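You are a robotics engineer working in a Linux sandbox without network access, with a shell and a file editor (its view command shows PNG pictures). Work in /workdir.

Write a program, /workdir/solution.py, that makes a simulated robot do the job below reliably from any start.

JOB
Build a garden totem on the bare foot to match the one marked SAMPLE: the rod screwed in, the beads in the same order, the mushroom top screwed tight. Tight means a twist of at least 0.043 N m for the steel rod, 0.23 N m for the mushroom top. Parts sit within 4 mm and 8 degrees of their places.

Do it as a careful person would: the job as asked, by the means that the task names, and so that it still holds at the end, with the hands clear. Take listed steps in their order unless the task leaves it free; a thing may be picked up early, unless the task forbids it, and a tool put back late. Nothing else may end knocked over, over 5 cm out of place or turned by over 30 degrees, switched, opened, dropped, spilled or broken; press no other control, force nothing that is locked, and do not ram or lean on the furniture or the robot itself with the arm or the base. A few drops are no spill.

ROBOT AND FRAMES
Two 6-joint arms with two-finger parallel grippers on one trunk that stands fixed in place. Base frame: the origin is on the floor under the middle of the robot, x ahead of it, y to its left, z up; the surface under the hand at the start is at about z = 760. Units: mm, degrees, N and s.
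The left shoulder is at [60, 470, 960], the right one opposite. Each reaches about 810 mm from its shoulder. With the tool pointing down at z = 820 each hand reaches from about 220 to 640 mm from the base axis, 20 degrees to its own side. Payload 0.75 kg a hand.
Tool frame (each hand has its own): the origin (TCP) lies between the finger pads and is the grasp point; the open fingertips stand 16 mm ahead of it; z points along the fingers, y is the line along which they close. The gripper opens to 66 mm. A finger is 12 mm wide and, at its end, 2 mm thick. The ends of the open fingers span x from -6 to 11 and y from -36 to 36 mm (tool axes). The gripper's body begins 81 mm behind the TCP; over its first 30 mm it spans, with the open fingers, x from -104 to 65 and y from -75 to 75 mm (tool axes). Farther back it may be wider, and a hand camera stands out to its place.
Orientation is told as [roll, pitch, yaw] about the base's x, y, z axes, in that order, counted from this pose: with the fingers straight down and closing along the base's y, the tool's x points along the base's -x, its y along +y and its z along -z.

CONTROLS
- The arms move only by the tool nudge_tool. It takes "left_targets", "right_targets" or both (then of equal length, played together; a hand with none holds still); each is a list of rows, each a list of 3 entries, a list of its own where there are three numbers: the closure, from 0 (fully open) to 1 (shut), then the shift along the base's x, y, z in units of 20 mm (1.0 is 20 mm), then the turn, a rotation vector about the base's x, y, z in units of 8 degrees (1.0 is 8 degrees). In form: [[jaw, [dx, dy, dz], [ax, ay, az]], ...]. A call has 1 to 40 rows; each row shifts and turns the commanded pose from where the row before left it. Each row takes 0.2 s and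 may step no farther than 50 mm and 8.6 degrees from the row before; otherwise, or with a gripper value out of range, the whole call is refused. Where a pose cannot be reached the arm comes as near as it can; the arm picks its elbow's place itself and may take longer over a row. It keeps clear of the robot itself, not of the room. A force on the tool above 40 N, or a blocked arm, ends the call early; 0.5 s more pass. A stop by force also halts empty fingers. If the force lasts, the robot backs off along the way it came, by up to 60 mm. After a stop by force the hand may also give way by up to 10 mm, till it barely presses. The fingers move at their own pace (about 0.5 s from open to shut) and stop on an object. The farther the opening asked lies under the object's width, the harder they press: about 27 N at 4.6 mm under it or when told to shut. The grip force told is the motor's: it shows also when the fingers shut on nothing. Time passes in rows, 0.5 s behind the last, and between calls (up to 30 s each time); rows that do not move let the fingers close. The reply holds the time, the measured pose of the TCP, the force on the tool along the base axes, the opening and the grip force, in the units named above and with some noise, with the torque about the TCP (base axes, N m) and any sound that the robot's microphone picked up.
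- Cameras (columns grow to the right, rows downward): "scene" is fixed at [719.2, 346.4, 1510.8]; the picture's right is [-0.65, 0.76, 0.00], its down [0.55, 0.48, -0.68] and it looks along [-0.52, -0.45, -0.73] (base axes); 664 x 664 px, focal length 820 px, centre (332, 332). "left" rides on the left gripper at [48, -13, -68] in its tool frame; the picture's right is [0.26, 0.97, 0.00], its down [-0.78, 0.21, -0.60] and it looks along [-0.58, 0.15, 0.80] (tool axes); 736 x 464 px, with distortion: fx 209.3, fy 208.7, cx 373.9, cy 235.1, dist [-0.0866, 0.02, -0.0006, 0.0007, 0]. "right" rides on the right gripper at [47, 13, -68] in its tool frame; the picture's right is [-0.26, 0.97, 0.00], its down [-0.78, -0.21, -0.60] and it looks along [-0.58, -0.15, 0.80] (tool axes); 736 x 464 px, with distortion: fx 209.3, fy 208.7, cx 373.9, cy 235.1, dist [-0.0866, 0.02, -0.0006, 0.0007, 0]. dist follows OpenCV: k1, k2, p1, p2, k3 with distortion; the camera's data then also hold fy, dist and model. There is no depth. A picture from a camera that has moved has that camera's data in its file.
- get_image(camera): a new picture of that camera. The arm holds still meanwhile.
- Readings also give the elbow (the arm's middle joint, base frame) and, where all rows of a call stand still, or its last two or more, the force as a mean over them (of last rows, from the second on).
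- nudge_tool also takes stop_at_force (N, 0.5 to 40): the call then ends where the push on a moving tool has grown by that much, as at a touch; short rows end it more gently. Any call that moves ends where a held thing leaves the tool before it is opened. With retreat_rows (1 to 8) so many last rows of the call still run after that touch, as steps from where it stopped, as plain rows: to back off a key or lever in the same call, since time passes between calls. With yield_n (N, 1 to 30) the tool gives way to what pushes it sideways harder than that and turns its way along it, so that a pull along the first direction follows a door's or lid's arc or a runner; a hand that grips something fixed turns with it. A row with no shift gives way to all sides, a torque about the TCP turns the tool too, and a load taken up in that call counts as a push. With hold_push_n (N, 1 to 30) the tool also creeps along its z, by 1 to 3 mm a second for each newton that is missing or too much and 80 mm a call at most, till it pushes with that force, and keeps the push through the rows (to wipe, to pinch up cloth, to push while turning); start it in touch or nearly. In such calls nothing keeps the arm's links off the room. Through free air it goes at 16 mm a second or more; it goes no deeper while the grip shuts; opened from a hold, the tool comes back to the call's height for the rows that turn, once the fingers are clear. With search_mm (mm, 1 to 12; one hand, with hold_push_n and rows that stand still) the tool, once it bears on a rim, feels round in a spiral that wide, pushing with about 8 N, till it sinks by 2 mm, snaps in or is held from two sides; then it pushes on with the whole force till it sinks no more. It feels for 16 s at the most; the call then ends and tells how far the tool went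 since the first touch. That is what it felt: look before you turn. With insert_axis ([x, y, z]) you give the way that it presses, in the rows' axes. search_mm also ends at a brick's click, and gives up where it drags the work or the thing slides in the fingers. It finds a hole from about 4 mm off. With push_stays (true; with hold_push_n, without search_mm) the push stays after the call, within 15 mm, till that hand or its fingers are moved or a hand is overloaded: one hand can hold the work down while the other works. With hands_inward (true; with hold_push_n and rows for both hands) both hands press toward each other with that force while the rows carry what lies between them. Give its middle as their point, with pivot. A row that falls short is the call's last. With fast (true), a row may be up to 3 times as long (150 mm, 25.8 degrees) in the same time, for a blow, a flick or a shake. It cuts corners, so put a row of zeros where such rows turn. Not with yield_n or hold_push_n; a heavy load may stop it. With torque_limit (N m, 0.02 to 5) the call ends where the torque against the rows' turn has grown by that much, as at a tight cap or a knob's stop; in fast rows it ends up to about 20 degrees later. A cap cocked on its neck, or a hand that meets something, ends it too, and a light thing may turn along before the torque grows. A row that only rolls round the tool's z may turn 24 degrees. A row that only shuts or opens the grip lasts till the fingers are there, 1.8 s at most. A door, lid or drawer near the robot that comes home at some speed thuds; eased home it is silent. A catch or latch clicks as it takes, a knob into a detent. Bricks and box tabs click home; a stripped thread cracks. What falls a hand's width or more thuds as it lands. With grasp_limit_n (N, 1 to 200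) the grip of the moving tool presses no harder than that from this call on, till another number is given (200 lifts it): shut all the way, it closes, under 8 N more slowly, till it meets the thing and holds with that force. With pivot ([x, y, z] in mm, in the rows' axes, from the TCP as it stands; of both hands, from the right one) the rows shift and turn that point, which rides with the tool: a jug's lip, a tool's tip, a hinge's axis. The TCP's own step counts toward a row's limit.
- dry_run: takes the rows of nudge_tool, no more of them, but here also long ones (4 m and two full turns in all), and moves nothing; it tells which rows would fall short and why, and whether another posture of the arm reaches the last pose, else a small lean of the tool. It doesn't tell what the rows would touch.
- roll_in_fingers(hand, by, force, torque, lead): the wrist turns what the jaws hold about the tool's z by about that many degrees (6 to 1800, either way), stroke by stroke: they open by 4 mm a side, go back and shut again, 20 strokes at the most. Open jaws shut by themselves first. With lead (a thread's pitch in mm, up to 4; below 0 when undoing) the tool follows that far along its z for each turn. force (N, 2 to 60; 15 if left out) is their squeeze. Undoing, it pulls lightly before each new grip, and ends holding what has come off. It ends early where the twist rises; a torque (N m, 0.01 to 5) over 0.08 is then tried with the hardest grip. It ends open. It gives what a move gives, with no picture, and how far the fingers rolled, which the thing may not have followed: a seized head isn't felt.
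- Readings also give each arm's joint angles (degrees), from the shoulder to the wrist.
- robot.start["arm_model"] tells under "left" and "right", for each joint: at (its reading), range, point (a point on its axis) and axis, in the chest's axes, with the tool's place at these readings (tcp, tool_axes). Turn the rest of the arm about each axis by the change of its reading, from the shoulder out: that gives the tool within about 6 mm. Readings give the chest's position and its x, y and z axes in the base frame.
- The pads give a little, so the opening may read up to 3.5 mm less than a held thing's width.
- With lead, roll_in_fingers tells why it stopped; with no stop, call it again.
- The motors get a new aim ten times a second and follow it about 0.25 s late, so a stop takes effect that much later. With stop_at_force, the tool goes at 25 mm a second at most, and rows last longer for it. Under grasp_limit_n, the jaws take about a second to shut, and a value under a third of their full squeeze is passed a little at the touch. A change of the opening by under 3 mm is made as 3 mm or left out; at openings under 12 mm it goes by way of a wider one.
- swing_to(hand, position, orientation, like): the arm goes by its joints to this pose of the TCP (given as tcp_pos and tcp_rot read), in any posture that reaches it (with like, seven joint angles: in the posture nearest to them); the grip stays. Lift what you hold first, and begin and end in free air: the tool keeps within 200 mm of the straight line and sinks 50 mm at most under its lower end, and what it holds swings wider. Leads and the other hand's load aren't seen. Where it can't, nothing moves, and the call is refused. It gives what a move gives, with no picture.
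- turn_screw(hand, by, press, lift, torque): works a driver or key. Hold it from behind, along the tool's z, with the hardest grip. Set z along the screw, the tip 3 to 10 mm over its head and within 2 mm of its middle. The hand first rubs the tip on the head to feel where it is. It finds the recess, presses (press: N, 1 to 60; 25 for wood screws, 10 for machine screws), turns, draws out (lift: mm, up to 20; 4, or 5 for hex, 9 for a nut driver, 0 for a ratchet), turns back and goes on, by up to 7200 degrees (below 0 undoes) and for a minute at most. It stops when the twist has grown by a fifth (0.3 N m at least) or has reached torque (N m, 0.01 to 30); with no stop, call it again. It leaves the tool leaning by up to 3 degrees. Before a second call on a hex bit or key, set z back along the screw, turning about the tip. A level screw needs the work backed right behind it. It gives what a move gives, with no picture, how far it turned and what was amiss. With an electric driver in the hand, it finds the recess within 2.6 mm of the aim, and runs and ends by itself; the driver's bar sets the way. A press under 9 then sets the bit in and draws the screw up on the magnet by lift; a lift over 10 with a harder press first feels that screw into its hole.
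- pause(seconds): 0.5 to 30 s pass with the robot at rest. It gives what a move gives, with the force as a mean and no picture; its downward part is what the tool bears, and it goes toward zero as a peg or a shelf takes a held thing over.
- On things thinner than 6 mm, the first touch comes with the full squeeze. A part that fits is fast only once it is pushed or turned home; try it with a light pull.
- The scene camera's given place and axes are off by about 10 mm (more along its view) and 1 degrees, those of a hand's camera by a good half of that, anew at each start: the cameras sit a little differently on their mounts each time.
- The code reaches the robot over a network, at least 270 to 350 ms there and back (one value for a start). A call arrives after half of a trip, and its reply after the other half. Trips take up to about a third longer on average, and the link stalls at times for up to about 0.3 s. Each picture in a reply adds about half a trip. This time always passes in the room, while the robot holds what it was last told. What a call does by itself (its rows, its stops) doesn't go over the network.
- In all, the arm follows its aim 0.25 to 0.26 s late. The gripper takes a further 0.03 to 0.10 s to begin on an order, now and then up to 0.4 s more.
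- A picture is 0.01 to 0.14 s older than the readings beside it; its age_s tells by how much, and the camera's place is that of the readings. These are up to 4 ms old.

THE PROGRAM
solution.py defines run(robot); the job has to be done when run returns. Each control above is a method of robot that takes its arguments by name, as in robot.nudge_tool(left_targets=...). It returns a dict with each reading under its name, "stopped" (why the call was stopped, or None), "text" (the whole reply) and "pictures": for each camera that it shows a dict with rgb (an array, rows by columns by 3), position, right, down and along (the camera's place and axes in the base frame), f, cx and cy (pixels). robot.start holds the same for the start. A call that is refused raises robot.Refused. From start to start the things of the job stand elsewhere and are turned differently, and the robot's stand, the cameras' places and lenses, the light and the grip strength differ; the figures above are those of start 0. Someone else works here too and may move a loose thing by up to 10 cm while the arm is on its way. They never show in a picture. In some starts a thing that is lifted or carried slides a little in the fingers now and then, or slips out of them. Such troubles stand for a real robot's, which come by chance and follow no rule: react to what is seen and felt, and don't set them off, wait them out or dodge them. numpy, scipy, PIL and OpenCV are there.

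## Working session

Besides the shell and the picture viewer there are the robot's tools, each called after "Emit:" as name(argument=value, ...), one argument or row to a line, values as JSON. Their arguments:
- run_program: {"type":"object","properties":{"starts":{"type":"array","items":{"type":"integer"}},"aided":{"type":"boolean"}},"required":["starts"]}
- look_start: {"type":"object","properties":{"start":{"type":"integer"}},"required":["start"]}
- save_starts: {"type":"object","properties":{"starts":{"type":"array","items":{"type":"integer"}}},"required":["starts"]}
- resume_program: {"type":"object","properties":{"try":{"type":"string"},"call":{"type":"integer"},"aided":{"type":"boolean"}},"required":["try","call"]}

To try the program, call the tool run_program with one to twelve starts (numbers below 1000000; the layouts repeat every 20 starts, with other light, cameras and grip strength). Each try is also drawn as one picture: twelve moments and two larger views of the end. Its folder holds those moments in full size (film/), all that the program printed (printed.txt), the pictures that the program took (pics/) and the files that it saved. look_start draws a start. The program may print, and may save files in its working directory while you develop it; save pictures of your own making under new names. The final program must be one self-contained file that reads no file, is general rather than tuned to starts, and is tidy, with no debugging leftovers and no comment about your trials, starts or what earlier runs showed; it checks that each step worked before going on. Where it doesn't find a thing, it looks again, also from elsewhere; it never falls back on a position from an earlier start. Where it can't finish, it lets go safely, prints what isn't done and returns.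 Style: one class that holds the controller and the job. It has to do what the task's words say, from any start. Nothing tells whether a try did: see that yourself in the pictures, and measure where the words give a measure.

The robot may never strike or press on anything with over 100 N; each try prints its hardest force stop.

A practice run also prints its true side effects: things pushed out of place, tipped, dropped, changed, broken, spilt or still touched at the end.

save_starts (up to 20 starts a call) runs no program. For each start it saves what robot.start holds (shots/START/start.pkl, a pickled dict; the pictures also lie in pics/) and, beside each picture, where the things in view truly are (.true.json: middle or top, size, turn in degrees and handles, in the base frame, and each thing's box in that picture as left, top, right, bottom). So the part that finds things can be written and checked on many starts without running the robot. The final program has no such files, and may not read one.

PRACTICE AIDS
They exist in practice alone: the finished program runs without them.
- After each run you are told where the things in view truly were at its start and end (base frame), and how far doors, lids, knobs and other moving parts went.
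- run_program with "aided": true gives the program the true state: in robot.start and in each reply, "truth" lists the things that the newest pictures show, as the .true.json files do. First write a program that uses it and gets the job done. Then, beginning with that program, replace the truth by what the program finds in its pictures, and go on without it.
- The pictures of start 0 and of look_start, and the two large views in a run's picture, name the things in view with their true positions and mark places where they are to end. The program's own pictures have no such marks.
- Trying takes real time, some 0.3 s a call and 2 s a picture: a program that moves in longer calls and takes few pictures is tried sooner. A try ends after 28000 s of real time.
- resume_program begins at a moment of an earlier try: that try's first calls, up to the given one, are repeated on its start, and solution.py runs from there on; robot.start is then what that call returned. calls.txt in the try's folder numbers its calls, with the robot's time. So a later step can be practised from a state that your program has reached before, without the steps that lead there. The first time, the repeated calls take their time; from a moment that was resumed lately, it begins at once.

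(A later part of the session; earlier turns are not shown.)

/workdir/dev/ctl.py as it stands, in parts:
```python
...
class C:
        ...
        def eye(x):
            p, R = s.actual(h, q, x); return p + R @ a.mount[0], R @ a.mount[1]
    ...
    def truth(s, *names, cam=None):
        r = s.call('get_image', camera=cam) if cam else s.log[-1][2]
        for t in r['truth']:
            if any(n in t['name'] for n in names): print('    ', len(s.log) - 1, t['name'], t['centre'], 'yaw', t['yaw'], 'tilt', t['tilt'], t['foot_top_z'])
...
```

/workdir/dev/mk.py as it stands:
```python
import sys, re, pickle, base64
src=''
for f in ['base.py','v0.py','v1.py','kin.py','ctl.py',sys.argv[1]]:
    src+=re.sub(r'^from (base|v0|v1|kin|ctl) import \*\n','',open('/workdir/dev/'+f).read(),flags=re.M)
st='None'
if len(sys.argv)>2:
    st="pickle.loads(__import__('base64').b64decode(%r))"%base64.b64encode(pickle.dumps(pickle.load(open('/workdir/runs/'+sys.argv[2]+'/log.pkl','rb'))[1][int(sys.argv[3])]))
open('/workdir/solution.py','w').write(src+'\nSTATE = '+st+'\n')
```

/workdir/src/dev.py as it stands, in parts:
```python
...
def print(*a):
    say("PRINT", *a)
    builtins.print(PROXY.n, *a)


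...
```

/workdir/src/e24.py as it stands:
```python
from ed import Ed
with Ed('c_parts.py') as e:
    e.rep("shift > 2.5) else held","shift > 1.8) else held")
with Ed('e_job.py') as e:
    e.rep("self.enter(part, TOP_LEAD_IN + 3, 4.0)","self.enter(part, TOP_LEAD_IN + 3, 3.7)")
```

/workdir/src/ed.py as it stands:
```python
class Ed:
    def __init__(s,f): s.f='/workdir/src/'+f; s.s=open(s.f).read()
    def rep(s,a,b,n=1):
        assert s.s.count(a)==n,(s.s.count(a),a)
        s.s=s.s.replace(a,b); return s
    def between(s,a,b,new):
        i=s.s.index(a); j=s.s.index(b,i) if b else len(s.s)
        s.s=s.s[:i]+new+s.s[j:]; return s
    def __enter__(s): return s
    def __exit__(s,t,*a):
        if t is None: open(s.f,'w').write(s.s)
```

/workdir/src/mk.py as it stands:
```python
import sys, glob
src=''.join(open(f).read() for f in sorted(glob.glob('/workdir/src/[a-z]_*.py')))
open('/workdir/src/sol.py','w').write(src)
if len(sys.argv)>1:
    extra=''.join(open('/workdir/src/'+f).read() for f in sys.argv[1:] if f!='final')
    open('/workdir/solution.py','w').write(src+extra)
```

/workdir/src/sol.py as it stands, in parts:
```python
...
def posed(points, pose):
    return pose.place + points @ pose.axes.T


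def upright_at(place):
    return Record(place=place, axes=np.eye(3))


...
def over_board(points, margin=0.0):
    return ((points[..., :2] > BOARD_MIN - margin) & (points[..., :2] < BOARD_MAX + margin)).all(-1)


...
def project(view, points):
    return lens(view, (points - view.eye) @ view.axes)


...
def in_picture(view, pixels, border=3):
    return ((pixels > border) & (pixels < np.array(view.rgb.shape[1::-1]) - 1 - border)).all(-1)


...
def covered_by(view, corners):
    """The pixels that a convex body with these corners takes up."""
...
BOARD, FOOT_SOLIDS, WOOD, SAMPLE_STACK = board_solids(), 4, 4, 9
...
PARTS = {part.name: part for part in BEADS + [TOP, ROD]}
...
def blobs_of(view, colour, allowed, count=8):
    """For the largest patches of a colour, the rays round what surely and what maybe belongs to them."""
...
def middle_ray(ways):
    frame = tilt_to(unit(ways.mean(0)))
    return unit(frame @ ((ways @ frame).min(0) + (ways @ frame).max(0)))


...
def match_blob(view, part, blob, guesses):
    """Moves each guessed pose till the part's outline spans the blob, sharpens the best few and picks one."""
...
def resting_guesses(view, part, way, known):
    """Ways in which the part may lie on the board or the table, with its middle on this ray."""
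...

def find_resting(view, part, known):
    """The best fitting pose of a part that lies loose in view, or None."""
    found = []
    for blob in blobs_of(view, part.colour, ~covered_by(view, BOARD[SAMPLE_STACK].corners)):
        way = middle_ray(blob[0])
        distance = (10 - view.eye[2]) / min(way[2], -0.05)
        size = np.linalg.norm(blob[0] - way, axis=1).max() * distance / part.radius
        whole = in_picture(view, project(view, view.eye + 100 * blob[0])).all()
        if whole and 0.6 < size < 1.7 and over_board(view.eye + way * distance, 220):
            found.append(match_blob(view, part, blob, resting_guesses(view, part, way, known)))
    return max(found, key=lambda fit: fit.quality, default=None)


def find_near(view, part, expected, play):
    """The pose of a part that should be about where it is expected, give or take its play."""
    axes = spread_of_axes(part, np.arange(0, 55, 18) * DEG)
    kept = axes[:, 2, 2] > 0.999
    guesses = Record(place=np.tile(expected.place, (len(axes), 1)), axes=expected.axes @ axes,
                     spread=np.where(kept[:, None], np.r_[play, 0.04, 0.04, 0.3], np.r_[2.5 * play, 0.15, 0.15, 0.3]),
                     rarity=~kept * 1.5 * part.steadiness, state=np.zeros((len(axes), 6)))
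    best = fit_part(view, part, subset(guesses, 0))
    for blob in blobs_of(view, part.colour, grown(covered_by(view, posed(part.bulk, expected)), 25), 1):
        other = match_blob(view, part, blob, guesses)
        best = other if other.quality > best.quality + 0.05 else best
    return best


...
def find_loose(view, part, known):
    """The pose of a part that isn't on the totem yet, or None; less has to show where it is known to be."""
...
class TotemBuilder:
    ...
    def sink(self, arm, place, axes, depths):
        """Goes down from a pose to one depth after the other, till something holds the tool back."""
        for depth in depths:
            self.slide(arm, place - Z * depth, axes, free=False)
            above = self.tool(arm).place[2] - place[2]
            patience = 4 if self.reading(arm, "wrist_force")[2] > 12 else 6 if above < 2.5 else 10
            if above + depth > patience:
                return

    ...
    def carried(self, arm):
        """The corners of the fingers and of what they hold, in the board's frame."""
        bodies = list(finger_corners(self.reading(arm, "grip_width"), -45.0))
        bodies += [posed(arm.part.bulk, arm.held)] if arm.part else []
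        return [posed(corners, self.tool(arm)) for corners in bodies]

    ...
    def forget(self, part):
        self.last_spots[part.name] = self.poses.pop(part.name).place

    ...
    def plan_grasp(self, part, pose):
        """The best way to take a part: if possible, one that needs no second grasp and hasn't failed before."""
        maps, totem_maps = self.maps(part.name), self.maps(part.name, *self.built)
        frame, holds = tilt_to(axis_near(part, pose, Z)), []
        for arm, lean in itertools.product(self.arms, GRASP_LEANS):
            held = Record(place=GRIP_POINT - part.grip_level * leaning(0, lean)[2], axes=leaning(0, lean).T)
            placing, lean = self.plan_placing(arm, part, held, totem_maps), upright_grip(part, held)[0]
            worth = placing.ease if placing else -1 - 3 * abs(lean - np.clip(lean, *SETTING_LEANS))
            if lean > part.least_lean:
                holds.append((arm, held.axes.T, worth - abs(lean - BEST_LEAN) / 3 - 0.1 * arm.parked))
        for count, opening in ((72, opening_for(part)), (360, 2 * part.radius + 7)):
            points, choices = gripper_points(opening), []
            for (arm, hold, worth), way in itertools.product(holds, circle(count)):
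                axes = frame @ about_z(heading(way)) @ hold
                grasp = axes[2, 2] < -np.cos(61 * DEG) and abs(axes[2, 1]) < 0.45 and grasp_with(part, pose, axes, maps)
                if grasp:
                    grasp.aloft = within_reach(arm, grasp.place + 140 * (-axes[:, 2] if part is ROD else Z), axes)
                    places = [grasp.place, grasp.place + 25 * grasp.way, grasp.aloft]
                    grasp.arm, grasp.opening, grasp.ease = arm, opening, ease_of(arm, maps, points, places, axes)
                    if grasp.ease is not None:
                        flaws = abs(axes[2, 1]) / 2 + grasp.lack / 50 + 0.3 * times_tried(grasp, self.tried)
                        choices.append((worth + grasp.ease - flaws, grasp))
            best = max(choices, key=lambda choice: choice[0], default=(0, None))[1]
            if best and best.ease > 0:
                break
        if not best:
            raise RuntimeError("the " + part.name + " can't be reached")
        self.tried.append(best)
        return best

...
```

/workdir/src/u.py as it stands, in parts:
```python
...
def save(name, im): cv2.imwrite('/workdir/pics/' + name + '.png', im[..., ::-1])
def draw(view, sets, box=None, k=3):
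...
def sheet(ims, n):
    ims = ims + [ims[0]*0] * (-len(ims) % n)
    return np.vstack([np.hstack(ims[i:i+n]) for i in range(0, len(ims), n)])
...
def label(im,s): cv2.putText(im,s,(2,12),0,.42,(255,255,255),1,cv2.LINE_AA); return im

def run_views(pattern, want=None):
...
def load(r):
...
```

```bash
cd /workdir/src; python3 stats.py 057; sed -n '/STEP add yellow/,$p' /workdir/runs/057_start456/log.txt | cut -c1-260 | head -30; grep -n "ye \[" /workdir/runs/057_start456/log.txt | cut -c1-330 | tail -8; cat d_room.py
```

```text
450 st:H(2.9) rod[n12 sp 5.2/0.0 end 0:0.15 0:0.13 f200] gr:H top[n8 sp 5.0/0.8 end 50:-0.35 33:-0.43 f19]
451 st:(3.1) rod[n29 sp 5.7/0.0 end 0:0.23 0:0.25 f200] ye:a2P2! top[n17 sp 4.5/0.9 end 80:-0.40 27:-0.37 f19]
452 st:(3.1) rod[n11 sp 4.8/0.4 end 5:0.08 0:0.00 f200] pu:a2 top[n8 sp 5.0/0.7 end 53:-0.37 4:-0.31 f19]
453 st:(3.1) rod[n31 sp 4.2/0.6 end 0:0.23 -1:0.12 f200] ye:a3P2D(1.5,11.1) gr:H(7.4,8.6) pi:(-2.2,-1.6,-1.6,0.1,1.4,16.1) pu:a2 top[n20 sp 5.0/1.1 end 73:-0.31 1:-0.45 f19]
454 st:(3.1) rod[n23 sp 4.7/0.4 end 0:0.09 0:0.12 f200] top[n16 sp 5.0/1.0 end -3:-0.52 12:-0.27 f19]
455 st:(3.1) rod[n11 sp 4.2/0.0 end 16:0.10 0:0.08 f200] top[n8 sp 5.0/0.7 end 65:-0.24 14:-0.48 f19]
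456 st:(3.0) rod[n23 sp 5.1/0.0 end 0:0.14 0:0.18 f200] bl:a2(2.8,12.8) ye:a8P8!!!!!!!!!
457 st:(3.1) rod[n23 sp 5.0/0.2 end 0:0.13 0:0.07 f200] ye:(1.3,11.3) pi:a2 mu:a2P2! top[n15 sp 4.8/1.0 end 23:-0.19 6:-0.31 f19]
458 st:H(2.9) rod[n12 sp 5.6/0.1 end 0:0.12 0:0.11 f200] bl:(2.3,12.8) gr:a2P2! mu:a4P4DD! top[n8 sp 3.8/1.0 end 83:-0.37 5:-0.45 f19]
459 st:(3.1) rod[n38 sp 3.5/1.2 end 0:0.19 1:0.18 f200] gr:a3 top[n25 sp 5.0/0.9 end 45:-0.38 4:-0.43 f19]
468 st:(3.1) rod[n12 sp 5.6/0.0 end -1:0.09 1:0.08 f200] top[n15 sp 5.0/0.4 end 82:-0.09 -1:-0.42 f19]
488 st:(3.2) rod[n14 sp 7.0/0.5 end 0:0.12 0:0.06 f200] bl:a2 mu:HH top[n8 sp 5.0/0.6 end 72:-0.34 33:-0.50 f19]
 248   502 == STEP add yellow bead
 248   502   approach yellow bead 0.20 RAISED the yellow bead can't be reached
 248   502   pick_up yellow bead RAISED the yellow bead can't be reached
 248   502 PRINT Trouble: the yellow bead can't be reached
 250   509   recover -> None 
 250   509   approach yellow bead 0.20 RAISED the yellow bead can't be reached
 250   509   pick_up yellow bead RAISED the yellow bead can't be reached
 250   509 PRINT Trouble: the yellow bead can't be reached
 252   514   recover -> None 
 252   514   approach yellow bead 0.20 RAISED the yellow bead can't be reached
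 252   514   pick_up yellow bead RAISED the yellow bead can't be reached
 252   514 PRINT Trouble: the yellow bead can't be reached
 254   520   recover -> None 
 254   520   approach yellow bead 0.20 RAISED the yellow bead can't be reached
 254   520   pick_up yellow bead RAISED the yellow bead can't be reached
 254   520 PRINT Trouble: the yellow bead can't be reached
 256   525   recover -> None 
 256   525   approach yellow bead 0.20 RAISED the yellow bead can't be reached
 256   525   pick_up yellow bead RAISED the yellow bead can't be reached
 256   525 PRINT Trouble: the yellow bead can't be reached
 258   531   recover -> None 
 258   531   approach yellow bead 0.20 RAISED the yellow bead can't be reached
 258   531   pick_up yellow bead RAISED the yellow bead can't be reached
 258   531 PRINT Trouble: the yellow bead can't be reached
 260   536   recover -> None 
 260   536   approach yellow bead 0.20 RAISED the yellow bead can't be reached
 260   536   pick_up yellow bead RAISED the yellow bead can't be reached
 260   536 PRINT Trouble: the yellow bead can't be reached
 262   542   recover -> None 
 262   542   approach yellow bead 0.20 RAISED the yellow bead can't be reached
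40:  86   129   look left q0.55 at [ -3.4  -1.6 153.7] dq [-0.7 -0.1  0.1  4.2 -0.9  3.9] foot [ 0.4 -0.5] cpu 0.4 | ye [-0.1  0.1 -0.2] t0/0 q0.66; mu [-0.   1.  -0.7] t0/0 q0.71
41:  88   134   look left q0.61 at [  3.4   2.9 155.8] dq [-0.6 -0.1 -0.   4.1 -0.9  4.1] foot [ 0.5 -0.1] cpu 0.4 | ye [ 0.   0.6 -0.6] t0/0 q0.66; gr [-0.8 -0.5 -0.2] t0/0 q0.62
59: 156   312   look left q0.57 at [-18.9  31.8 209.7] dq [-0.6 -0.1 -0.   4.1 -0.9  4. ] foot [0.3 0.1] cpu 0.3 | ye [-0.1  0.  -0.5] t0/0 q0.52
63: 159   317   look left q0.60 at [ -2.    2.5 200.1] dq [-0.6 -0.  -0.   4.  -0.9  4.1] foot [0.3 0.1] cpu 0.3 | ye [-0.  -0.1 -0.6] t0/0 q0.58
64: 162   322   look left q0.56 at [ -4.   -0.9 148.5] dq [-0.7 -0.  -0.   4.2 -0.9  3.8] foot [ 0.2 -0.1] cpu 0.4 | ye [ 0.   0.  -0.2] t0/0 q0.67; mu [-0.1  0.9 -0.6] t0/0 q0.72
65: 164   327   look left q0.60 at [  1.2   4.1 148.8] dq [-0.6 -0.1 -0.1  4.1 -0.9  3.9] foot [0.2 0.2] cpu 0.4 | ye [ 0.   0.6 -0.5] t0/0 q0.62; gr [-0.8 -0.6 -0.2] t0/0 q0.59
80: 205   438   look right q0.48 at [-134.1 -258.6   75.7] dq [ 0.1  0.1 -0.1 -1.   0.   2.9] foot [ 0.1 -0.1] cpu 0.5 | bl [-1.  -1.5  0.1] t0/0 q0.67; ye [11.9 13.4 -4.2] t3/0 q0.56; gr [-0.2 -1.1 -0.2] t0/0 q0.57; pi [ 0.2 -5.2  5.4] t15/0 q0.42; mu [ 1.3  1.5 -0.6] t0/0 q0.81
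81: 207   441   look right q0.44 at [-135.6 -267.8   36.8] dq [ 0.1 -0.  -0.1 -1.   0.   3.1] foot [ 0.1 -0. ] cpu 0.6 | bl [-1.5 -1.9  0.1] t0/0 q0.56; ye [ 62.9  78.  -10.4] t0/0 q0.47; gr [-0.7 -0.5 -0.5] t0/0 q0.52; mu [ 58.4 157.8  -6.6] t55/0 q0.47
# Room for the arm

MAP_CELL, MAP_HALF = 2.0, 500.0
EASE_OF_MARGIN = {22: 1.1, 14: 1.05, 8: 0.9, 4: 0.6, 2: 0.1, 0: -1.0, -2: -2.0}


def height_maps(bodies):
    """The height of the table and of what is on it, with everything widened by each of the margins."""
    heights = np.full((int(2 * MAP_HALF / MAP_CELL) + 1,) * 2, -BOARD_THICKNESS, np.float32)
    fixed = [body.corners for body in BOARD if body.paint != "paper"]
    for corners in sorted(fixed + bodies, key=lambda corners: corners[:, 2].max()):
        cv2.fillConvexPoly(heights, cv2.convexHull(cells_of(corners)), float(corners[:, 2].max()))
    return {margin: cv2.morphologyEx(heights, cv2.MORPH_DILATE if margin > 0 else cv2.MORPH_ERODE, disc_of(abs(margin)))
            for margin in EASE_OF_MARGIN}


def disc_of(radius):
    return cv2.getStructuringElement(cv2.MORPH_ELLIPSE, (2 * int(radius / MAP_CELL) + 1,) * 2)


def cells_of(points):
    return np.round(np.clip(points[:, :2] + MAP_HALF, 0, 2 * MAP_HALF) / MAP_CELL).astype(np.int32)


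def headroom(heights, points):
    """How far each point keeps above the map."""
    columns, rows = cells_of(points).T
    return points[:, 2] - heights[rows, columns]


def free_spots(maps, radius):
    """Two lists of spots on the board: those with room all round, and all that a part of this radius fits on."""
    spots = box(range(-110, 41, 30), range(-210, 211, 30), (0,))
    free = [spot for spot in spots if headroom(maps[4], spot + circle(8) * radius).min() >= 0]
    return [spot for spot in free if np.linalg.norm(spot) > 100 and spot[1] > -100
            and headroom(maps[14], spot + circle(8) * 18).min() >= 0], free


def skin(sections, gap=9.0):
    """Points all over a body that is given by rectangular sections: z, the span in x and the span in y."""
    points = []
    for ends in zip(sections, sections[1:]):
        first, last = np.array([[[x0, y0, z], [x1, y1, z]] for z, x0, x1, y0, y1 in ends], float)
        size = np.maximum(first[1] - first[0], last[1] - last[0]) + np.abs(first[0] - last[0]) * Z
        shares = box(*[np.linspace(0, 1, 2 + int(length / gap)) for length in size])
        shares = shares[((shares == 0) | (shares == 1)).any(1)]
        low, high = first[:, None] + shares[:, 2:] * (last - first)[:, None]
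        points.append(low + shares * (high - low))
    return np.concatenate(points)


FINGER = skin([(16, -2, 10, 0, 2), (-45, -26, 28, 5, 27), (-75, -20, 20, 5, 27)], 7)
GRIPPER_BODY = np.r_[skin([(-74, -20, 20, -75, 75), (-100, -26, 24, -75, 75)]),  # the fingers' rail
                     skin([(-69, 35, 60, -24, 24), (-82, 22, 65, -24, 24), (-95, 22, 60, -24, 24)]),  # the camera
                     skin([(-87, -39, 33, -25, 25), (-100, -39, 33, -40, 40)]),  # the motor
                     skin([(-95, -104, -96, -25, 25), (-117, -114, -39, -25, 25)]),  # the housing beside it
                     skin([(-115, -39, 39, -39, 39), (-220, -39, 39, -39, 39)], 14)]  # the wrist


def gripper_points(opening):
    return np.r_[FINGER + Y * opening / 2, (FINGER + Y * opening / 2) * [1, -1, 1], GRIPPER_BODY]


def arm_points(arm, q, tool_points):
    """The given points on the tool, and points under the forearm, in the board's frame."""
    tool = true_pose(arm.hand, arm.model, q)
    forearm = about_z(q[0] - arm.model[9]) @ about_y(q[1] + q[2])
    underside = box((35,), (-35, -12, 12, 35), np.arange(0, -FOREARM, -20))
    return np.r_[posed(tool_points, tool), tool.place - HAND * tool.axes[:, 2] + underside @ forearm.T]


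def feasible(arm, q, tool_points, slack=0.0):
    """Whether the joints are within their range and the tool keeps off the robot's shelf."""
    tcp, axes, _ = forward(arm.hand, q)
    return in_range(q, slack) and bool(((tcp + tool_points @ axes.T)[:, ::2] > SHELF_EDGE).any(1).all())


def ease_of(arm, maps, tool_points, places, axes):
    """How well the arm can pass these places with these tool axes: from 1 down, or None if it can't."""
    qs = [joints_for(arm, place, axes) for place in places]
    if not all(feasible(arm, q, tool_points) for q in qs):
        return None
    points = np.concatenate([arm_points(arm, q, tool_points) for q in qs])
    limits = np.minimum(qs - JOINT_MIN, JOINT_MAX - qs).min() / (12 * DEG)
    strain, crowding = 0.3 * max(1 - limits, 0) + np.abs(qs)[:, [3, 5]].max(0) @ [0.2, 0.1], 10
    for margin, ease in EASE_OF_MARGIN.items():
        close = headroom(maps[margin], points) < 1.5
        if not close.any():
            return ease - strain - 0.2 * crowding / (crowding + 10)
        points, crowding = points[close], close.sum()
    return None


def line_between(arm, start, place, axes, step=25.0, swing=8 * DEG):
    """Joint angles along the straight way from a pose to another."""
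    vector = turn_vector(axes @ start.axes.T)
    count = int(np.ceil(max(np.linalg.norm(place - start.place) / step, np.linalg.norm(vector) / swing, 1)))
    poses = [(start.place + share * (place - start.place), turn(share * vector) @ start.axes)
             for share in np.arange(1, count + 1) / count]
    return [joints_for(arm, within_reach(arm, *pose), pose[1]) for pose in poses]


def route_between(arm, maps, tool_points, start, place, axes):
    """Joint angles straight up, across at the lowest safe height, and straight down."""
    goal = Record(place=place, axes=axes)
    for height in np.arange(40, 400, 20):
        up, down = (line_between(arm, end, end.place + Z * max(height - end.place[2], 0), end.axes)
                    for end in (start, goal))
        count = 2 + int((np.abs(down[-1] - up[-1]) / np.array([3.5, 3.5, 4, 6, 6, 7]) / DEG).max())
        across = np.linspace(up[-1], down[-1], count)
        if all(feasible(arm, q, tool_points, 4 * DEG) and headroom(maps[22], arm_points(arm, q, tool_points)).min() > 15
               for q in across):
            return up + list(across[1:]) + down[-2::-1] + [joints_for(arm, within_reach(arm, place, axes), axes)]
    raise RuntimeError("no free way for the " + arm.hand + " arm")


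def axis_near(part, pose, way):
    """The part's axis; for a part that is alike at both ends, the end that points more this way."""
    axis = pose.axes[:, 2]
    return -axis if part is not TOP and axis @ way < 0 else axis


def upright_grip(part, held):
    """The tool's lean that holds a part upright, and the tool's axes that do so at azimuth zero."""
    up = axis_near(part, held, BACKWARD)
    lean = np.arctan2(-up[0], -up[2])
    return lean, tilt_to(leaning(0, lean) @ up).T @ leaning(0, lean)


def lower_end(part, held):
    return held.place - axis_near(part, held, BACKWARD) * part.height / 2


def opening_for(part):
    return min(2 * part.radius + 20, FULL_OPENING)


def grasp_with(part, pose, axes, maps):
    """Where these tool axes take a part, with the fingertips just clear of the ground; None if they can't."""
    way = unit(Z - axes[:, 1] * axes[2, 1])
    place = pose.place + axis_near(part, pose, Z) * part.grip_level - axes @ GRIP_POINT
    tips = box((-1, 4, 9), np.linspace(2 * part.radius - 3, opening_for(part) + 4, 6) / 2, (16,))
    lack = 2.5 - headroom(maps[2], place + np.r_[tips, tips * [1, -1, 1]] @ axes.T).min()
    place = place + way * max(lack, 0) / way[2]
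    return Record(place=place, axes=axes, way=way, pose=pose, lack=max(lack, 0)) if lack < 8 else None


def times_tried(pose, earlier):
    return sum(old.arm is pose.arm and np.linalg.norm(old.place - pose.place) < 15
               and (old.axes * pose.axes).sum() > 1 + 2 * np.cos(25 * DEG) for old in earlier)


def pinched(pose, tool):
    """How a part in this pose sits in the tool once the fingers have shut and squared it."""
    axes = tool.axes.T @ pose.axes
    return Record(place=(pose.place - tool.place) @ tool.axes * [1, 0, 1],
                  axes=turn(np.cross(axes[:, 2], axes[:, 2] * [1, 0, 1])) @ axes)


def likely_holds(part, held):
    """The hold about as it is thought to be, then ways in which it may be a little off."""
    if part is ROD:
        return [swung(held, shift) for shift in (0, -2, 2)]
    outward = np.cross(Y, axis_near(part, held, BACKWARD))
    return [Record(place=held.place + ahead * outward + aside * Y, axes=held.axes)
            for ahead, aside in ((0.5, 0), (1.3, 0), (3, 0), (-1.8, 0), (0.8, 2.2), (0.8, -2.2))]


def release_height(part, held, axes, seat):
    """How low a bead's middle can be led down the rod before the fingers or the palm meet something."""
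    fingers = np.concatenate(finger_corners(2 * part.radius))
    lowest = min(((fingers - held.place) @ axes[2]).min(), -part.height / 2)
    return max(seat - part.height / 2 - lowest + 1.5, ROD_TIP + (74 + held.place[2]) / axes[2, 2])
```

View /workdir/runs/057_start456/film.png

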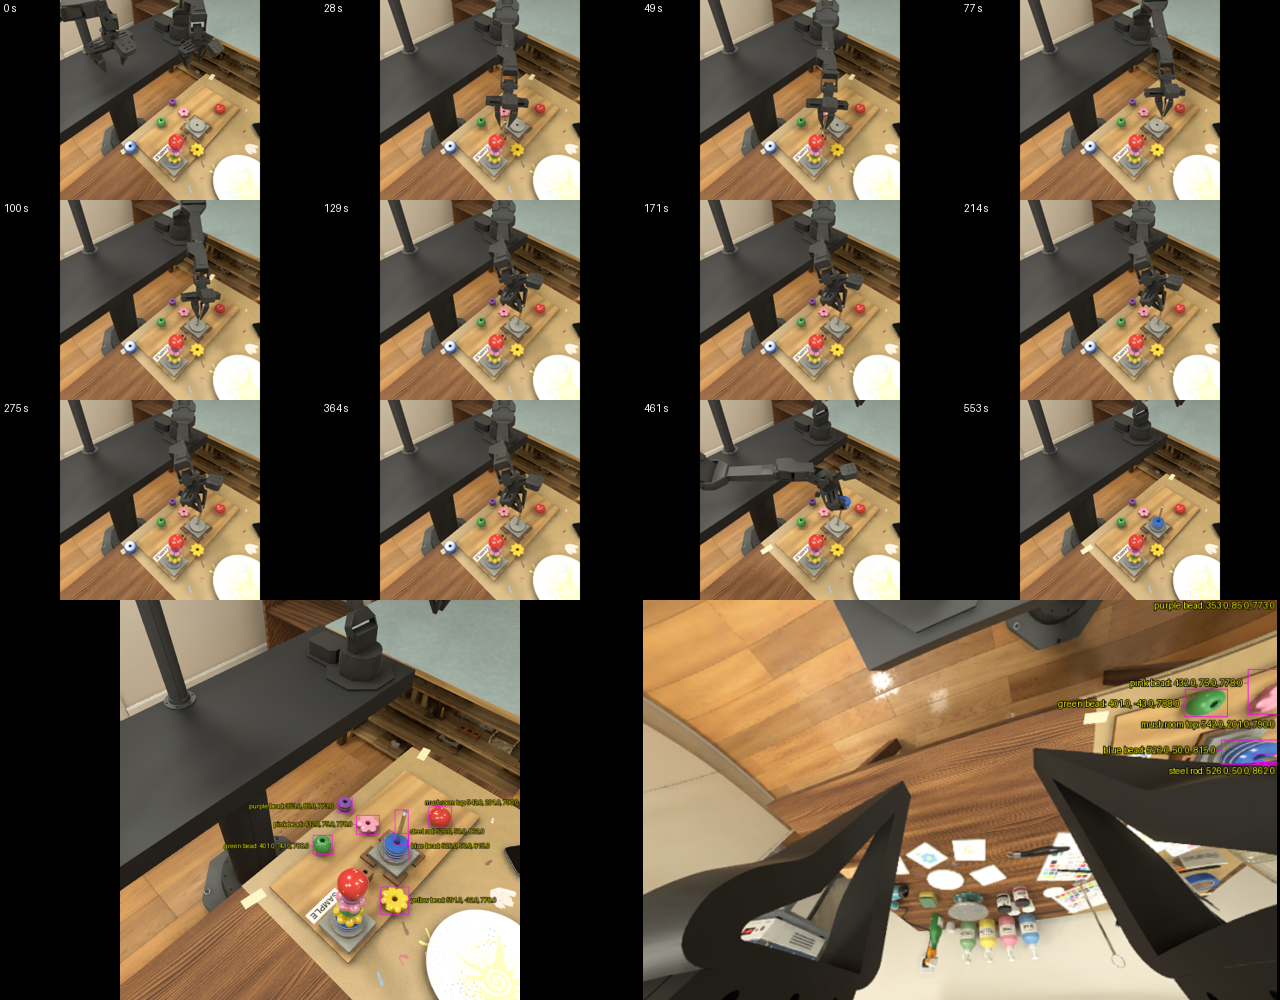

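```bash
cd /workdir/src; cat > t83.py <<'E'
from u import *
rows=[]
for d in sorted(glob.glob('/workdir/runs/03[4-6]*')+glob.glob('/workdir/runs/043*')+glob.glob('/workdir/runs/05[67]*')):
    last={}
    for r in run_views(d.split('/')[-1]):
        for name,p in r.poses.items():
            if name=='steel rod' or name in r.built or 'quality' not in p: continue
            new=name not in last or np.abs(last[name]-p['place']).max()>1e-9
            first=name not in last; last[name]=p['place']; t=r.truth.get(name)
            if new and t and (not t['age']):
                v=r.eye-p['place']; rows.append((np.degrees(np.arcsin(v[2]/np.linalg.norm(v))),np.linalg.norm(v),np.linalg.norm(p['place']-t['p']),p['quality'],r.quality,first))
A=np.array(rows,float); print(len(A)); np.save('t83.npy',A)
for lo,hi in ((0,15),(15,20),(20,25),(25,30),(30,35),(35,45),(45,60),(60,91)):
    a=A[(A[:,0]>=lo)&(A[:,0]<hi)]
    if len(a): print(lo,hi,len(a),'err',np.percentile(a[:,2],[50,90,99,100]),'>10: %.1f%%'%(100*(a[:,2]>10).mean()),'>25: %d'%(a[:,2]>25).sum(),'dist',np.percentile(a[:,1],[10,50,90]))
print(A[A[:,2]>20])
E
python3 t83.py
```

```text
5667
0 15 146 err [  2.48   9.65 137.94 249.73] >10: 9.6% >25: 8 dist [213.93 345.19 430.1 ]
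15 20 171 err [ 1.69  4.64 20.43 41.6 ] >10: 4.7% >25: 2 dist [ 93.72 256.06 378.52]
20 25 233 err [ 1.44  4.01 14.29 24.92] >10: 2.6% >25: 0 dist [ 89.8  255.03 525.75]
25 30 358 err [  1.08   2.18  18.69 456.98] >10: 1.4% >25: 1 dist [ 94.92 225.1  461.92]
30 35 441 err [ 1.04  2.29  6.66 18.1 ] >10: 0.7% >25: 0 dist [ 90.01 219.05 419.4 ]
35 45 1735 err [  0.9    1.96  11.7  371.75] >10: 1.1% >25: 2 dist [103.44 305.72 406.48]
45 60 1783 err [ 0.79  1.76  5.44 15.26] >10: 0.7% >25: 0 dist [107.05 259.52 338.04]
60 91 800 err [ 0.77  1.59  2.95 13.51] >10: 0.2% >25: 0 dist [136.17 249.1  294.03]
[[ 35.68 396.18 371.75   0.56   0.56   0.  ]
 [ 35.83 365.83 348.65   0.53   0.55   0.  ]
 [ 26.71 471.61 456.98   0.51   0.51   1.  ]
 [  9.62 291.19  20.11   0.6    0.4    0.  ]
 [  2.74 790.08 249.73   0.59   0.45   0.  ]
 [  3.06 603.49  84.79   0.45   0.45   0.  ]
 [ 28.87 374.9   24.1    0.48   0.41   0.  ]
 [ 23.04 577.36  24.92   0.76   0.54   1.  ]
 [ 14.32 391.37  47.62   0.43   0.39   0.  ]
 [ 10.8  384.95  30.1    0.47   0.38   0.  ]
 [ 11.04 257.34  48.7    0.53   0.35   0.  ]
 [ 17.82 260.61  26.25   0.44   0.46   0.  ]
 [  3.97 616.86  45.03   0.48   0.17   0.  ]
 [  7.6  451.54 100.71   0.47   0.44   0.  ]
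 [  3.64 691.9  168.4    0.47   0.44   0.  ]
 [ 16.29 376.93  41.6    0.49   0.37   0.  ]]
```

```bash
cd /workdir/src; sed -n '/STEP add pink/,/STEP add purple/p' /workdir/runs/057_start453/log.txt | grep -v "  look" | cut -c1-220
```

```text
 363   713 == STEP add pink bead
 363   713   grasp pink bead right pose pose([-147.   139.2    3.5] z[-0.4, -0.03, 0.91] q0.65) true [-146.7  140.7    5. ] t23 y41 q [ 53.6  54.8  57.4 -20.   83.1 158.7] lean 40 lack 7.9 ease 0.5
 372   730   approach pink bead 0.20 -> pose([-149.3  144.    18.9] z[-0.14, -0.4, -0.91]) | true [-146.7  140.7    5. ] t23 y41
 374   735   pick_up pink bead -> right | true [-151.6  148.5   48. ] t24 y41
 376   742      held pink bead est [  3.7  -0.1 196.1] t0 true [  6.1  -0.7 197. ] t1 y171 foot [ 1.1 -0.  15. ] t0 y-46 w 47.9
 378   744      held pink bead est [  2.   -0.1 176. ] t0 true [  3.9  -0.  177. ] t1 y170 foot [ 1.1 -0.  15. ] t0 y-46 w 47.9
 388   758      sink 7.1/1 6.5/1 7.0/0 9.4/1 8.1/0
 389   758      held pink bead est [  2.2  -0.6 173.7] t0 true [  3.9  -1.4 174. ] t2 y170 foot [ 1.1 -0.  15. ] t0 y-46 w 47.9
 389   758   touch got -2.2 end [  2.2  -0.5 166.2] true [  3.9  -1.4 174. ] t2 y170 foot [ 1.1 -0.  15. ] t0 y-46
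 391   760      held pink bead est [  3.1  -0.9 201.4] t0 true [  5.4  -1.4 202. ] t2 y170 foot [ 1.1 -0.  15. ] t0 y-46 w 47.9
 393   763      held pink bead est [  2.   -0.5 174.8] t0 true [  3.2  -0.7 175. ] t1 y170 foot [ 1.1 -0.  15. ] t0 y-46 w 47.9
 403   776      sink 1.1/0 2.3/0 4.7/0 6.9/0 7.7/0
 404   776      held pink bead est [  2.3  -1.  173.1] t0 true [  3.2  -0.7 173. ] t2 y170 foot [ 1.1 -0.  15. ] t0 y-46 w 47.9
 404   776   touch got -1.6 end [  2.3  -0.9 165.6] true [  3.2  -0.7 173. ] t2 y170 foot [ 1.1 -0.  15. ] t0 y-46
 406   778      held pink bead est [  3.   -1.3 203.9] t0 true [  5.4  -1.4 204. ] t2 y170 foot [ 1.1 -0.  15. ] t0 y-46 w 47.9
 408   781      held pink bead est [  1.   -0.7 173.3] t0 true [  0.4  -0.7 174. ] t1 y170 foot [ 1.1 -0.  15. ] t0 y-46 w 47.9
 417   793      sink 0.6/0 0.3/0 2.9/0 5.8/0 7.8/0
 418   793      held pink bead est [  1.9  -0.5 173.1] t0 true [  1.1  -0.  173. ] t2 y170 foot [ 1.1 -0.  15. ] t0 y-46 w 47.9
 418   793   touch got -1.6 end [  1.9  -0.4 165.6] true [  1.1  -0.  173. ] t2 y170 foot [ 1.1 -0.  15. ] t0 y-46
 420   796      held pink bead est [  1.2  -0.4 201.9] t0 true [  3.2  -0.7 202. ] t2 y170 foot [ 1.1 -0.  15. ] t0 y-46 w 47.9
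 422   799      held pink bead est [  0.6  -0.1 173.6] t0 true [  4.6  -0.7 173. ] t1 y170 foot [ 1.1 -0.  15. ] t0 y-46 w 47.9
 429   808      sink 2.1/1 3.6/1 4.3/0 4.7/1 5.4/0 7.3/0
 430   808      held pink bead est [  2.6  -0.2 171.4] t0 true [  6.1  -0.7 172. ] t2 y170 foot [ 1.1 -0.  15. ] t0 y-46 w 47.9
 430   808   touch got 0.1 end [  2.6  -0.2 163.9] true [  6.1  -0.7 172. ] t2 y170 foot [ 1.1 -0.  15. ] t0 y-46
 432   811      held pink bead est [  6.   -1.1 196.4] t0 true [  8.2  -1.4 197. ] t2 y170 foot [ 1.1 -0.  15. ] t0 y-46 w 47.9
 434   813      held pink bead est [  1.7   3.4 171.6] t0 true [  2.5   1.4 172. ] t1 y170 foot [ 1.1 -0.  15. ] t0 y-46 w 47.9
 445   828      sink -3.4/0 -1.4/0 0.6/1 2.7/1 4.6/2 6.7/3
 446   828      held pink bead est [  3.    0.9 170.1] t0 true [  3.9  -1.4 170. ] t2 y170 foot [ 1.1 -0.  15. ] t0 y-46 w 47.9
 446   828   touch got 1.4 end [  3.    0.9 162.6] true [  3.9  -1.4 170. ] t2 y170 foot [ 1.1 -0.  15. ] t0 y-46
 448   830      held pink bead est [  2.8  -2.2 194.7] t0 true [  4.6  -2.1 195. ] t2 y170 foot [ 1.1 -0.  15. ] t0 y-46 w 47.9
 450   833      held pink bead est [  1.4  -2.7 175.9] t0 true [  3.2  -0.7 176. ] t2 y170 foot [ 1.1 -0.  15. ] t0 y-46 w 47.9
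 463   850      sink -4.6/0 -2.8/0 -0.7/1 1.3/2 2.9/0 -4.9/2 -5.0/-1 -4.4/0
 464   850      held pink bead est [ -0.2  -2.2 155.4] t0 true [  1.1  -0.  156. ] t1 y170 foot [ 1.1 -0.  15. ] t0 y-46 w 47.9
 464   850   touch got 16.1 end [ -0.2  -2.1 147.9] true [  1.1  -0.  156. ] t1 y170 foot [ 1.1 -0.  15. ] t0 y-46
 467   857   let_go right 199.00 -> None 
 468   857   height_on_totem view pink bead -> 0.73 | true [  1.8  -0.7 119. ] t0 y170
 468   857 == STEP add purple bead
```

```bash
cd /workdir/src; cat > t84.py <<'E'
from u import *
ims=[]
for d in sorted(glob.glob('/workdir/runs/03[4-6]*')+glob.glob('/workdir/runs/043*')+glob.glob('/workdir/runs/05[67]*')):
    last={}
    for r in run_views(d.split('/')[-1]):
        for name,p in r.poses.items():
            if name=='steel rod' or name in r.built or 'quality' not in p: continue
            new=name not in last or np.abs(last[name]-p['place']).max()>1e-9
            last[name]=p['place']; t=r.truth.get(name)
            if new and t and np.linalg.norm(p['place']-t['p'])>200 and (r.eye-p['place'])[2]>100:
                print(r.tag,name,p['place'],t['p'],t['age'],p['quality']); v=load(r); c=project(v,p['place']).astype(int)
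                ims.append(label(draw(v,[project(v,posed(PARTS[name].bulk,Record(**p)))],(c[0]-50,c[1]-50,c[0]+50,c[1]+50),3),r.tag+' '+name))
save('a',sheet(ims[:12],4))
E
python3 t84.py
```

```text
034/218:294 mushroom top [ 174.84 -189.2    12.36] [141. 181.  11.] 0 0.5598243724004084
034/218:296 mushroom top [ 161.52 -167.05   10.21] [141. 181.  11.] 0 0.5260012754977654
034/222:9 blue bead [ 287.41 -235.23   16.61] [-113.  -15.   15.] 0 0.5073899841965126
```

View /workdir/pics/a.png

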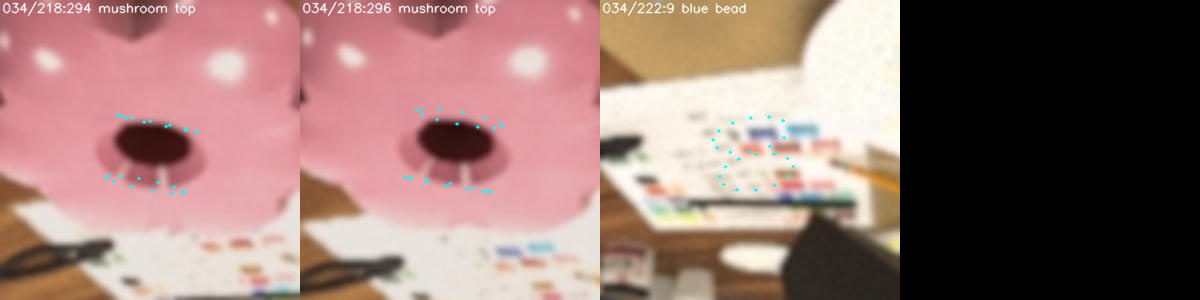

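```bash
cd /workdir/src; grep -n "def covered_by" -A9 b_cam.py; grep -n "def finger_corners" -A8 *_*.py; grep -n "^def project" -A12 b_cam.py
cat > t85.py <<'E'
from u import *
for run,n,name in (('034_start218',294,'mushroom top'),('034_start218',296,'mushroom top'),('034_start222',9,'blue bead'),('057_start456',205,'yellow bead'),('057_start456',207,'yellow bead'),('057_start456',207,'mushroom top')):
    r=[r for r in run_views(run) if r.n==n][0]; v=load(r)
    if r.part: v.carried.append(posed(posed(PARTS[r.part].bulk,Record(**r.held)),v.tool))
    for known in (None,upright_at(r.truth[name]['p'])):
        p=find_loose(v,PARTS[name],known); print(run,n,name,known is not None,p and (p.place,round(p.quality,2)))
E
python3 t85.py
```

```text
58:def covered_by(view, corners):
59-    """The pixels that a convex body with these corners takes up."""
60-    mask = np.zeros(view.rgb.shape[:2], np.uint8)
61-    corners = corners[(corners - view.eye) @ view.axes[:, 2] > 10]
62-    if len(corners):
63-        cv2.fillConvexPoly(mask, cv2.convexHull(project(view, corners).clip(-2000, 2000).astype(np.int32)), 1)
64-    return mask > 0
65-
66-
67-def tone(colour):
b_cam.py:196:def finger_corners(opening, back=-22.0):
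b_cam.py-197-    """Both fingers in the tool's frame, from their tips to z = back."""
b_cam.py-198-    share = (16 - back) / 38
b_cam.py-199-    tip = box((-1.0, 8.8), (0.05, 1.95), (16,))
b_cam.py-200-    root = tip + share * (box((-14.4, 16.6), (3.7, 18.4), (-22,)) - tip)
b_cam.py-201-    finger = np.r_[tip, root] + Y * opening / 2
b_cam.py-202-    return finger, finger * [1, -1, 1]
b_cam.py-203-
b_cam.py-204-
36:def project(view, points):
37-    return lens(view, (points - view.eye) @ view.axes)
38-
39-
40-def rays(view, pixels):
41-    way = np.c_[(pixels - view.middle) / view.focal, np.ones(len(pixels))]
42-    for _ in range(8):
43-        r = (way[:, :2] ** 2).sum(1, keepdims=True)
44-        way[:, :2] -= (lens(view, way) - pixels) / view.focal / (1 + r * (3 * view.dist[0] + 5 * view.dist[1] * r))
45-    return unit(way @ view.axes.T)
46-
47-
48-def in_picture(view, pixels, border=3):
034_start218 294 mushroom top False (array([ 173.54, -190.55,   12.23]), np.float64(0.52))
034_start218 294 mushroom top True (array([ 173.54, -190.55,   12.23]), np.float64(0.52))
034_start218 296 mushroom top False (array([ 161.52, -167.05,   10.21]), np.float64(0.53))
034_start218 296 mushroom top True (array([ 161.52, -167.05,   10.21]), np.float64(0.53))
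034_start222 9 blue bead False None
034_start222 9 blue bead True None
057_start456 205 yellow bead False (array([ 77.88, -68.59,   3.82]), np.float64(0.56))
057_start456 205 yellow bead True (array([ 77.88, -68.59,   3.82]), np.float64(0.56))
057_start456 207 yellow bead False (array([128.86,  -4.01,  -2.39]), np.float64(0.47))
057_start456 207 yellow bead True (array([128.86,  -4.01,  -2.39]), np.float64(0.47))
057_start456 207 mushroom top False (array([ 75.41, 308.81,  13.35]), np.float64(0.47))
057_start456 207 mushroom top True (array([ 75.41, 308.81,  13.35]), np.float64(0.47))
```

```bash
cd /workdir/src; cat > e25.py <<'E'
from ed import Ed
with Ed('c_parts.py') as e:
    e.between('def find_resting','def find_near','''def find_resting(view, part, known):
    """The best fitting pose of a part that lies loose in view, or None; a grazing view doesn't move a known part."""
    found, others = [], [BOARD[SAMPLE_STACK].corners] + view.carried[2:]
    for blob in blobs_of(view, part.colour, ~np.any([covered_by(view, corners) for corners in others], 0)):
        way = middle_ray(blob[0])
        distance = (10 - view.eye[2]) / min(way[2], -0.05)
        size = np.linalg.norm(blob[0] - way, axis=1).max() * distance / part.radius
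        whole, grazing = in_picture(view, project(view, view.eye + 100 * blob[0])).all(), distance > -800 * way[2]
        if whole and 0.6 < size < 1.7 and over_board(view.eye + way * distance, 220) and not (known and grazing):
            found.append(match_blob(view, part, blob, resting_guesses(view, part, way, known)))
    return max(found, key=lambda fit: fit.quality, default=None)


''')
with Ed('e_job.py') as e:
    e.rep('''        if not best:
            raise RuntimeError("the " + part.name + " can't be reached")''','''        if not best:
            self.forget(part)
            raise RuntimeError("the " + part.name + " can't be reached where it was seen")''')
    e.rep("6 if above < 2.5 else 10","6 if above < 1.2 else 10")
E
python3 e25.py; python3 mk.py; python3 t85.py; awk 'length>120' sol.py; sed -n '/STEP add mushroom/,/STEP tighten_top/p' /workdir/runs/057_start458/log.txt | grep -v "  look" | cut -c1-220
```

```text
034_start218 294 mushroom top False None
034_start218 294 mushroom top True None
034_start218 296 mushroom top False None
034_start218 296 mushroom top True None
034_start222 9 blue bead False None
034_start222 9 blue bead True None
057_start456 205 yellow bead False (array([ 77.88, -68.59,   3.82]), np.float64(0.56))
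057_start456 205 yellow bead True None
057_start456 207 yellow bead False (array([128.86,  -4.01,  -2.39]), np.float64(0.47))
057_start456 207 yellow bead True None
057_start456 207 mushroom top False (array([ 75.41, 308.81,  13.35]), np.float64(0.47))
057_start456 207 mushroom top True None
 347   595 == STEP add mushroom top
 347   595   grasp mushroom top left pose pose([140.4 180.2  12.9] z[0.22, 0.74, -0.63] q0.65) true [141. 181.  11.] t131 y-69 q [-20.8  57.   58.4 -48.2  59.7 -73.4] lean 90 lack 0.0 ease 0.7
 355   610   approach mushroom top 0.20 -> pose([142.9 186.5  17.5] z[-0.03, -0.61, -0.79]) | true [141. 181.  11.] t131 y-69
 357   615   pick_up mushroom top -> left | true [135. 184.  49.] t130 y-69
 359   622      held mushroom top est [-112.8    0.5   50.5] t30 true [-113.    1.   51.] t34 y-27 foot [ 0.  0. 15.] t0 y-91 w 48.5
 362   627    # ['the left wrist leant on something, up to 4 N']
 362   627      sink -0.0/2 0.1/1
 363   628    # ['the left wrist leant on something, up to 6 N']
 364   630    # ['the left wrist leant on something, up to 5 N']
 364   630   let_go left 97.84 -> None 
 364   630   set_down left -> None 
 366   635   view_spot [-111.    -0.1    0. ] 300 0.09 -> view 
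 366   635   grasp mushroom top left pose pose([-105.1    1.2   22.7] z[0.79, -0.02, 0.61] q0.76) true [-105.    1.   22.] t49 y-33 q [-70.1  51.5  60.7  21.9  62.9 -78.7] lean 74 lack 0.0 ease 0.8
 379   654   approach mushroom top 0.20 -> pose([-107.8    1.1   28.6] z[0.41, 0.01, -0.91]) | true [-105.    1.   22.] t49 y-33
 381   658    # ['stopped in row 5 (left hand): the held thing left the tool; the commanded pose is now the measured one']
 381   658   pick_up mushroom top RAISED stopped in row 5 (left hand): the held thing left the tool; the commanded pose is now the measured one
 381   658 PRINT Trouble: stopped in row 5 (left hand): the held thing left the tool; the commanded pose is now the measured one
 384   662   recover -> None 
 386   666   view_spot [  0.    0.  171.5] 190 0.44 -> view 
 386   666   height_on_totem view mushroom top -> None | true [-111.   -1.   22.] t49 y-36
 388   669   view_spot [-107.7   -0.2    0. ] 300 0.09 -> view 
 388   669   grasp mushroom top right pose pose([-111.4   -0.9   22.4] z[0.79, -0.06, 0.6] q0.80) true [-111.   -1.   22.] t49 y-36 q [ 52.2  28.1 108.5  41.2  23.    2.6] lean 59 lack 6.0 ease 0.5
 398   689   approach mushroom top 0.20 -> pose([-112.1   -7.    33.9] z[0.18, 0.49, -0.85]) | true [-111.   -1.   22.] t49 y-36
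 400   692   pick_up mushroom top -> right | true [-106.  -18.   57.] t49 y-37
 402   700      held mushroom top est [-111.8  -88.2   48.4] t0 true [-111.  -88.   49.] t4 y-125 foot [ 0.  0. 15.] t0 y-91 w 48.0
 405   704      sink 0.2/0 0.1/2
 407   707   let_go right 99.71 -> None 
 407   707   set_down right -> None 
 409   713   view_spot [-110.4  -89.5    0. ] 300 0.09 -> view 
 409   713   grasp mushroom top right pose pose([-111.2  -89.    19.4] z[0.0, -0.0, 1.0] q0.78) true [-111.  -89.   20.] t0 y-125 q [ 52.   24.3 112.    0.3  34.4   3.1] lean 10 lack 0.0 ease 1.0
 419   728   approach mushroom top 0.20 -> pose([-111.1  -88.9   25.3] z[0.11, 0.13, -0.99]) | true [-111.  -89.   20.] t0 y-125
 421   732   pick_up mushroom top -> right | true [-112.  -90.   58.] t0 y-125
 423   737      held mushroom top est [ -1.5  -1.  200.9] t0 true [ -1.  -1. 202.] t0 y-126 foot [ 0.  0. 15.] t0 y-91 w 48.5
 425   739      held mushroom top est [ -0.6  -0.2 186.4] t0 true [ -1.  -1. 187.] t0 y-126 foot [ 0.  0. 15.] t0 y-91 w 48.5
 435   752      sink -0.7/-2 1.6/0 1.7/0 3.3/0 -1.5/1 0.6/-2 2.5/5
 436   752      held mushroom top est [  0.5   1.  176. ] t0 true [  1.   1. 176.] t0 y-126 foot [ 0.  0. 15.] t0 y-91 w 48.5
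 436   752   touch got 7.5 end [  0.6   1.1 156.5] true [  1.   1. 176.] t0 y-126 foot [ 0.  0. 15.] t0 y-91
 438   756   let_go right 231.00 -> None 
 439   756   height_on_totem view mushroom top -> 3.47 | true [  0.   0. 176.] t0 y-126
 439   756 == STEP tighten_top
```

```bash
cd /workdir/runs; grep -H "leant\|knock\|struck\|bump" 0[3-5]*/log.txt | cut -c1-150 | awk -F: '{c[$1]++; l[$1]=$2$3} END{for(k in c) print k, c[k], l[k]}' | sort; cat 0[3-5]*/log.txt | grep "   # " | sed 's/.*# //; s/[-0-9.]\+/N/g' | sort | uniq -c | sort -rn | head -30 | cut -c1-220; sed -n '358,366p' 057_start458/calls.txt | cut -c1-200; ls 057_start458/film; grep -n "SHELF_EDGE" /workdir/src/*_*.py | head -3
```

```text
035_start238/log.txt 4  465   788    # ['the left wrist leant on something, up to 6 N']
057_start458/log.txt 3  364   630    # ['the left wrist leant on something, up to 5 N']
     90 ['stopped in row N (left hand): the torque grew by the amount asked; the commanded pose is now the measured one']
     58 ['stopped in row N (right hand): the torque grew by the amount asked; the commanded pose is now the measured one']
     18 ['stopped in row N (left hand): the held thing left the tool; the commanded pose is now the measured one']
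      7 ['the left wrist leant on something, up to N N']
      6 ['stopped in row N (right hand): the held thing left the tool; the commanded pose is now the measured one']
      6 ['heard: thud']
      3 ["left hand out of reach, approached as far as the arm can: row N (row N: the arm would meet the robot's body; short by N mm and N degrees)"]
      2 ['right hand out of reach, approached as far as the arm can: row N (row N: the arm is stretched; short by N mm and N degrees)']
      2 ['heard: thud', 'stopped in row N (right hand): the held thing left the tool; the commanded pose is now the measured one']
358 622.0 s nudge_tool
359 622.3 s get_image
360 624.1 s nudge_tool
361 625.3 s nudge_tool
362 626.6 s nudge_tool
363 627.8 s nudge_tool
364 629.8 s nudge_tool
365 634.7 s nudge_tool
366 635.1 s get_image
00_0s.png
01_41s.png
02_78s.png
03_101s.png
04_150s.png
05_212s.png
06_295s.png
07_407s.png
08_561s.png
09_660s.png
10_778s.png
11_885s.png
/workdir/src/a_head.py:25:SHELF_EDGE = np.array([180.0, 835])  # x and z of the front edge of the shelf that bears the arms
/workdir/src/d_room.py:75:    return in_range(q, slack) and bool(((tcp + tool_points @ axes.T)[:, ::2] > SHELF_EDGE).any(1).all())
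```

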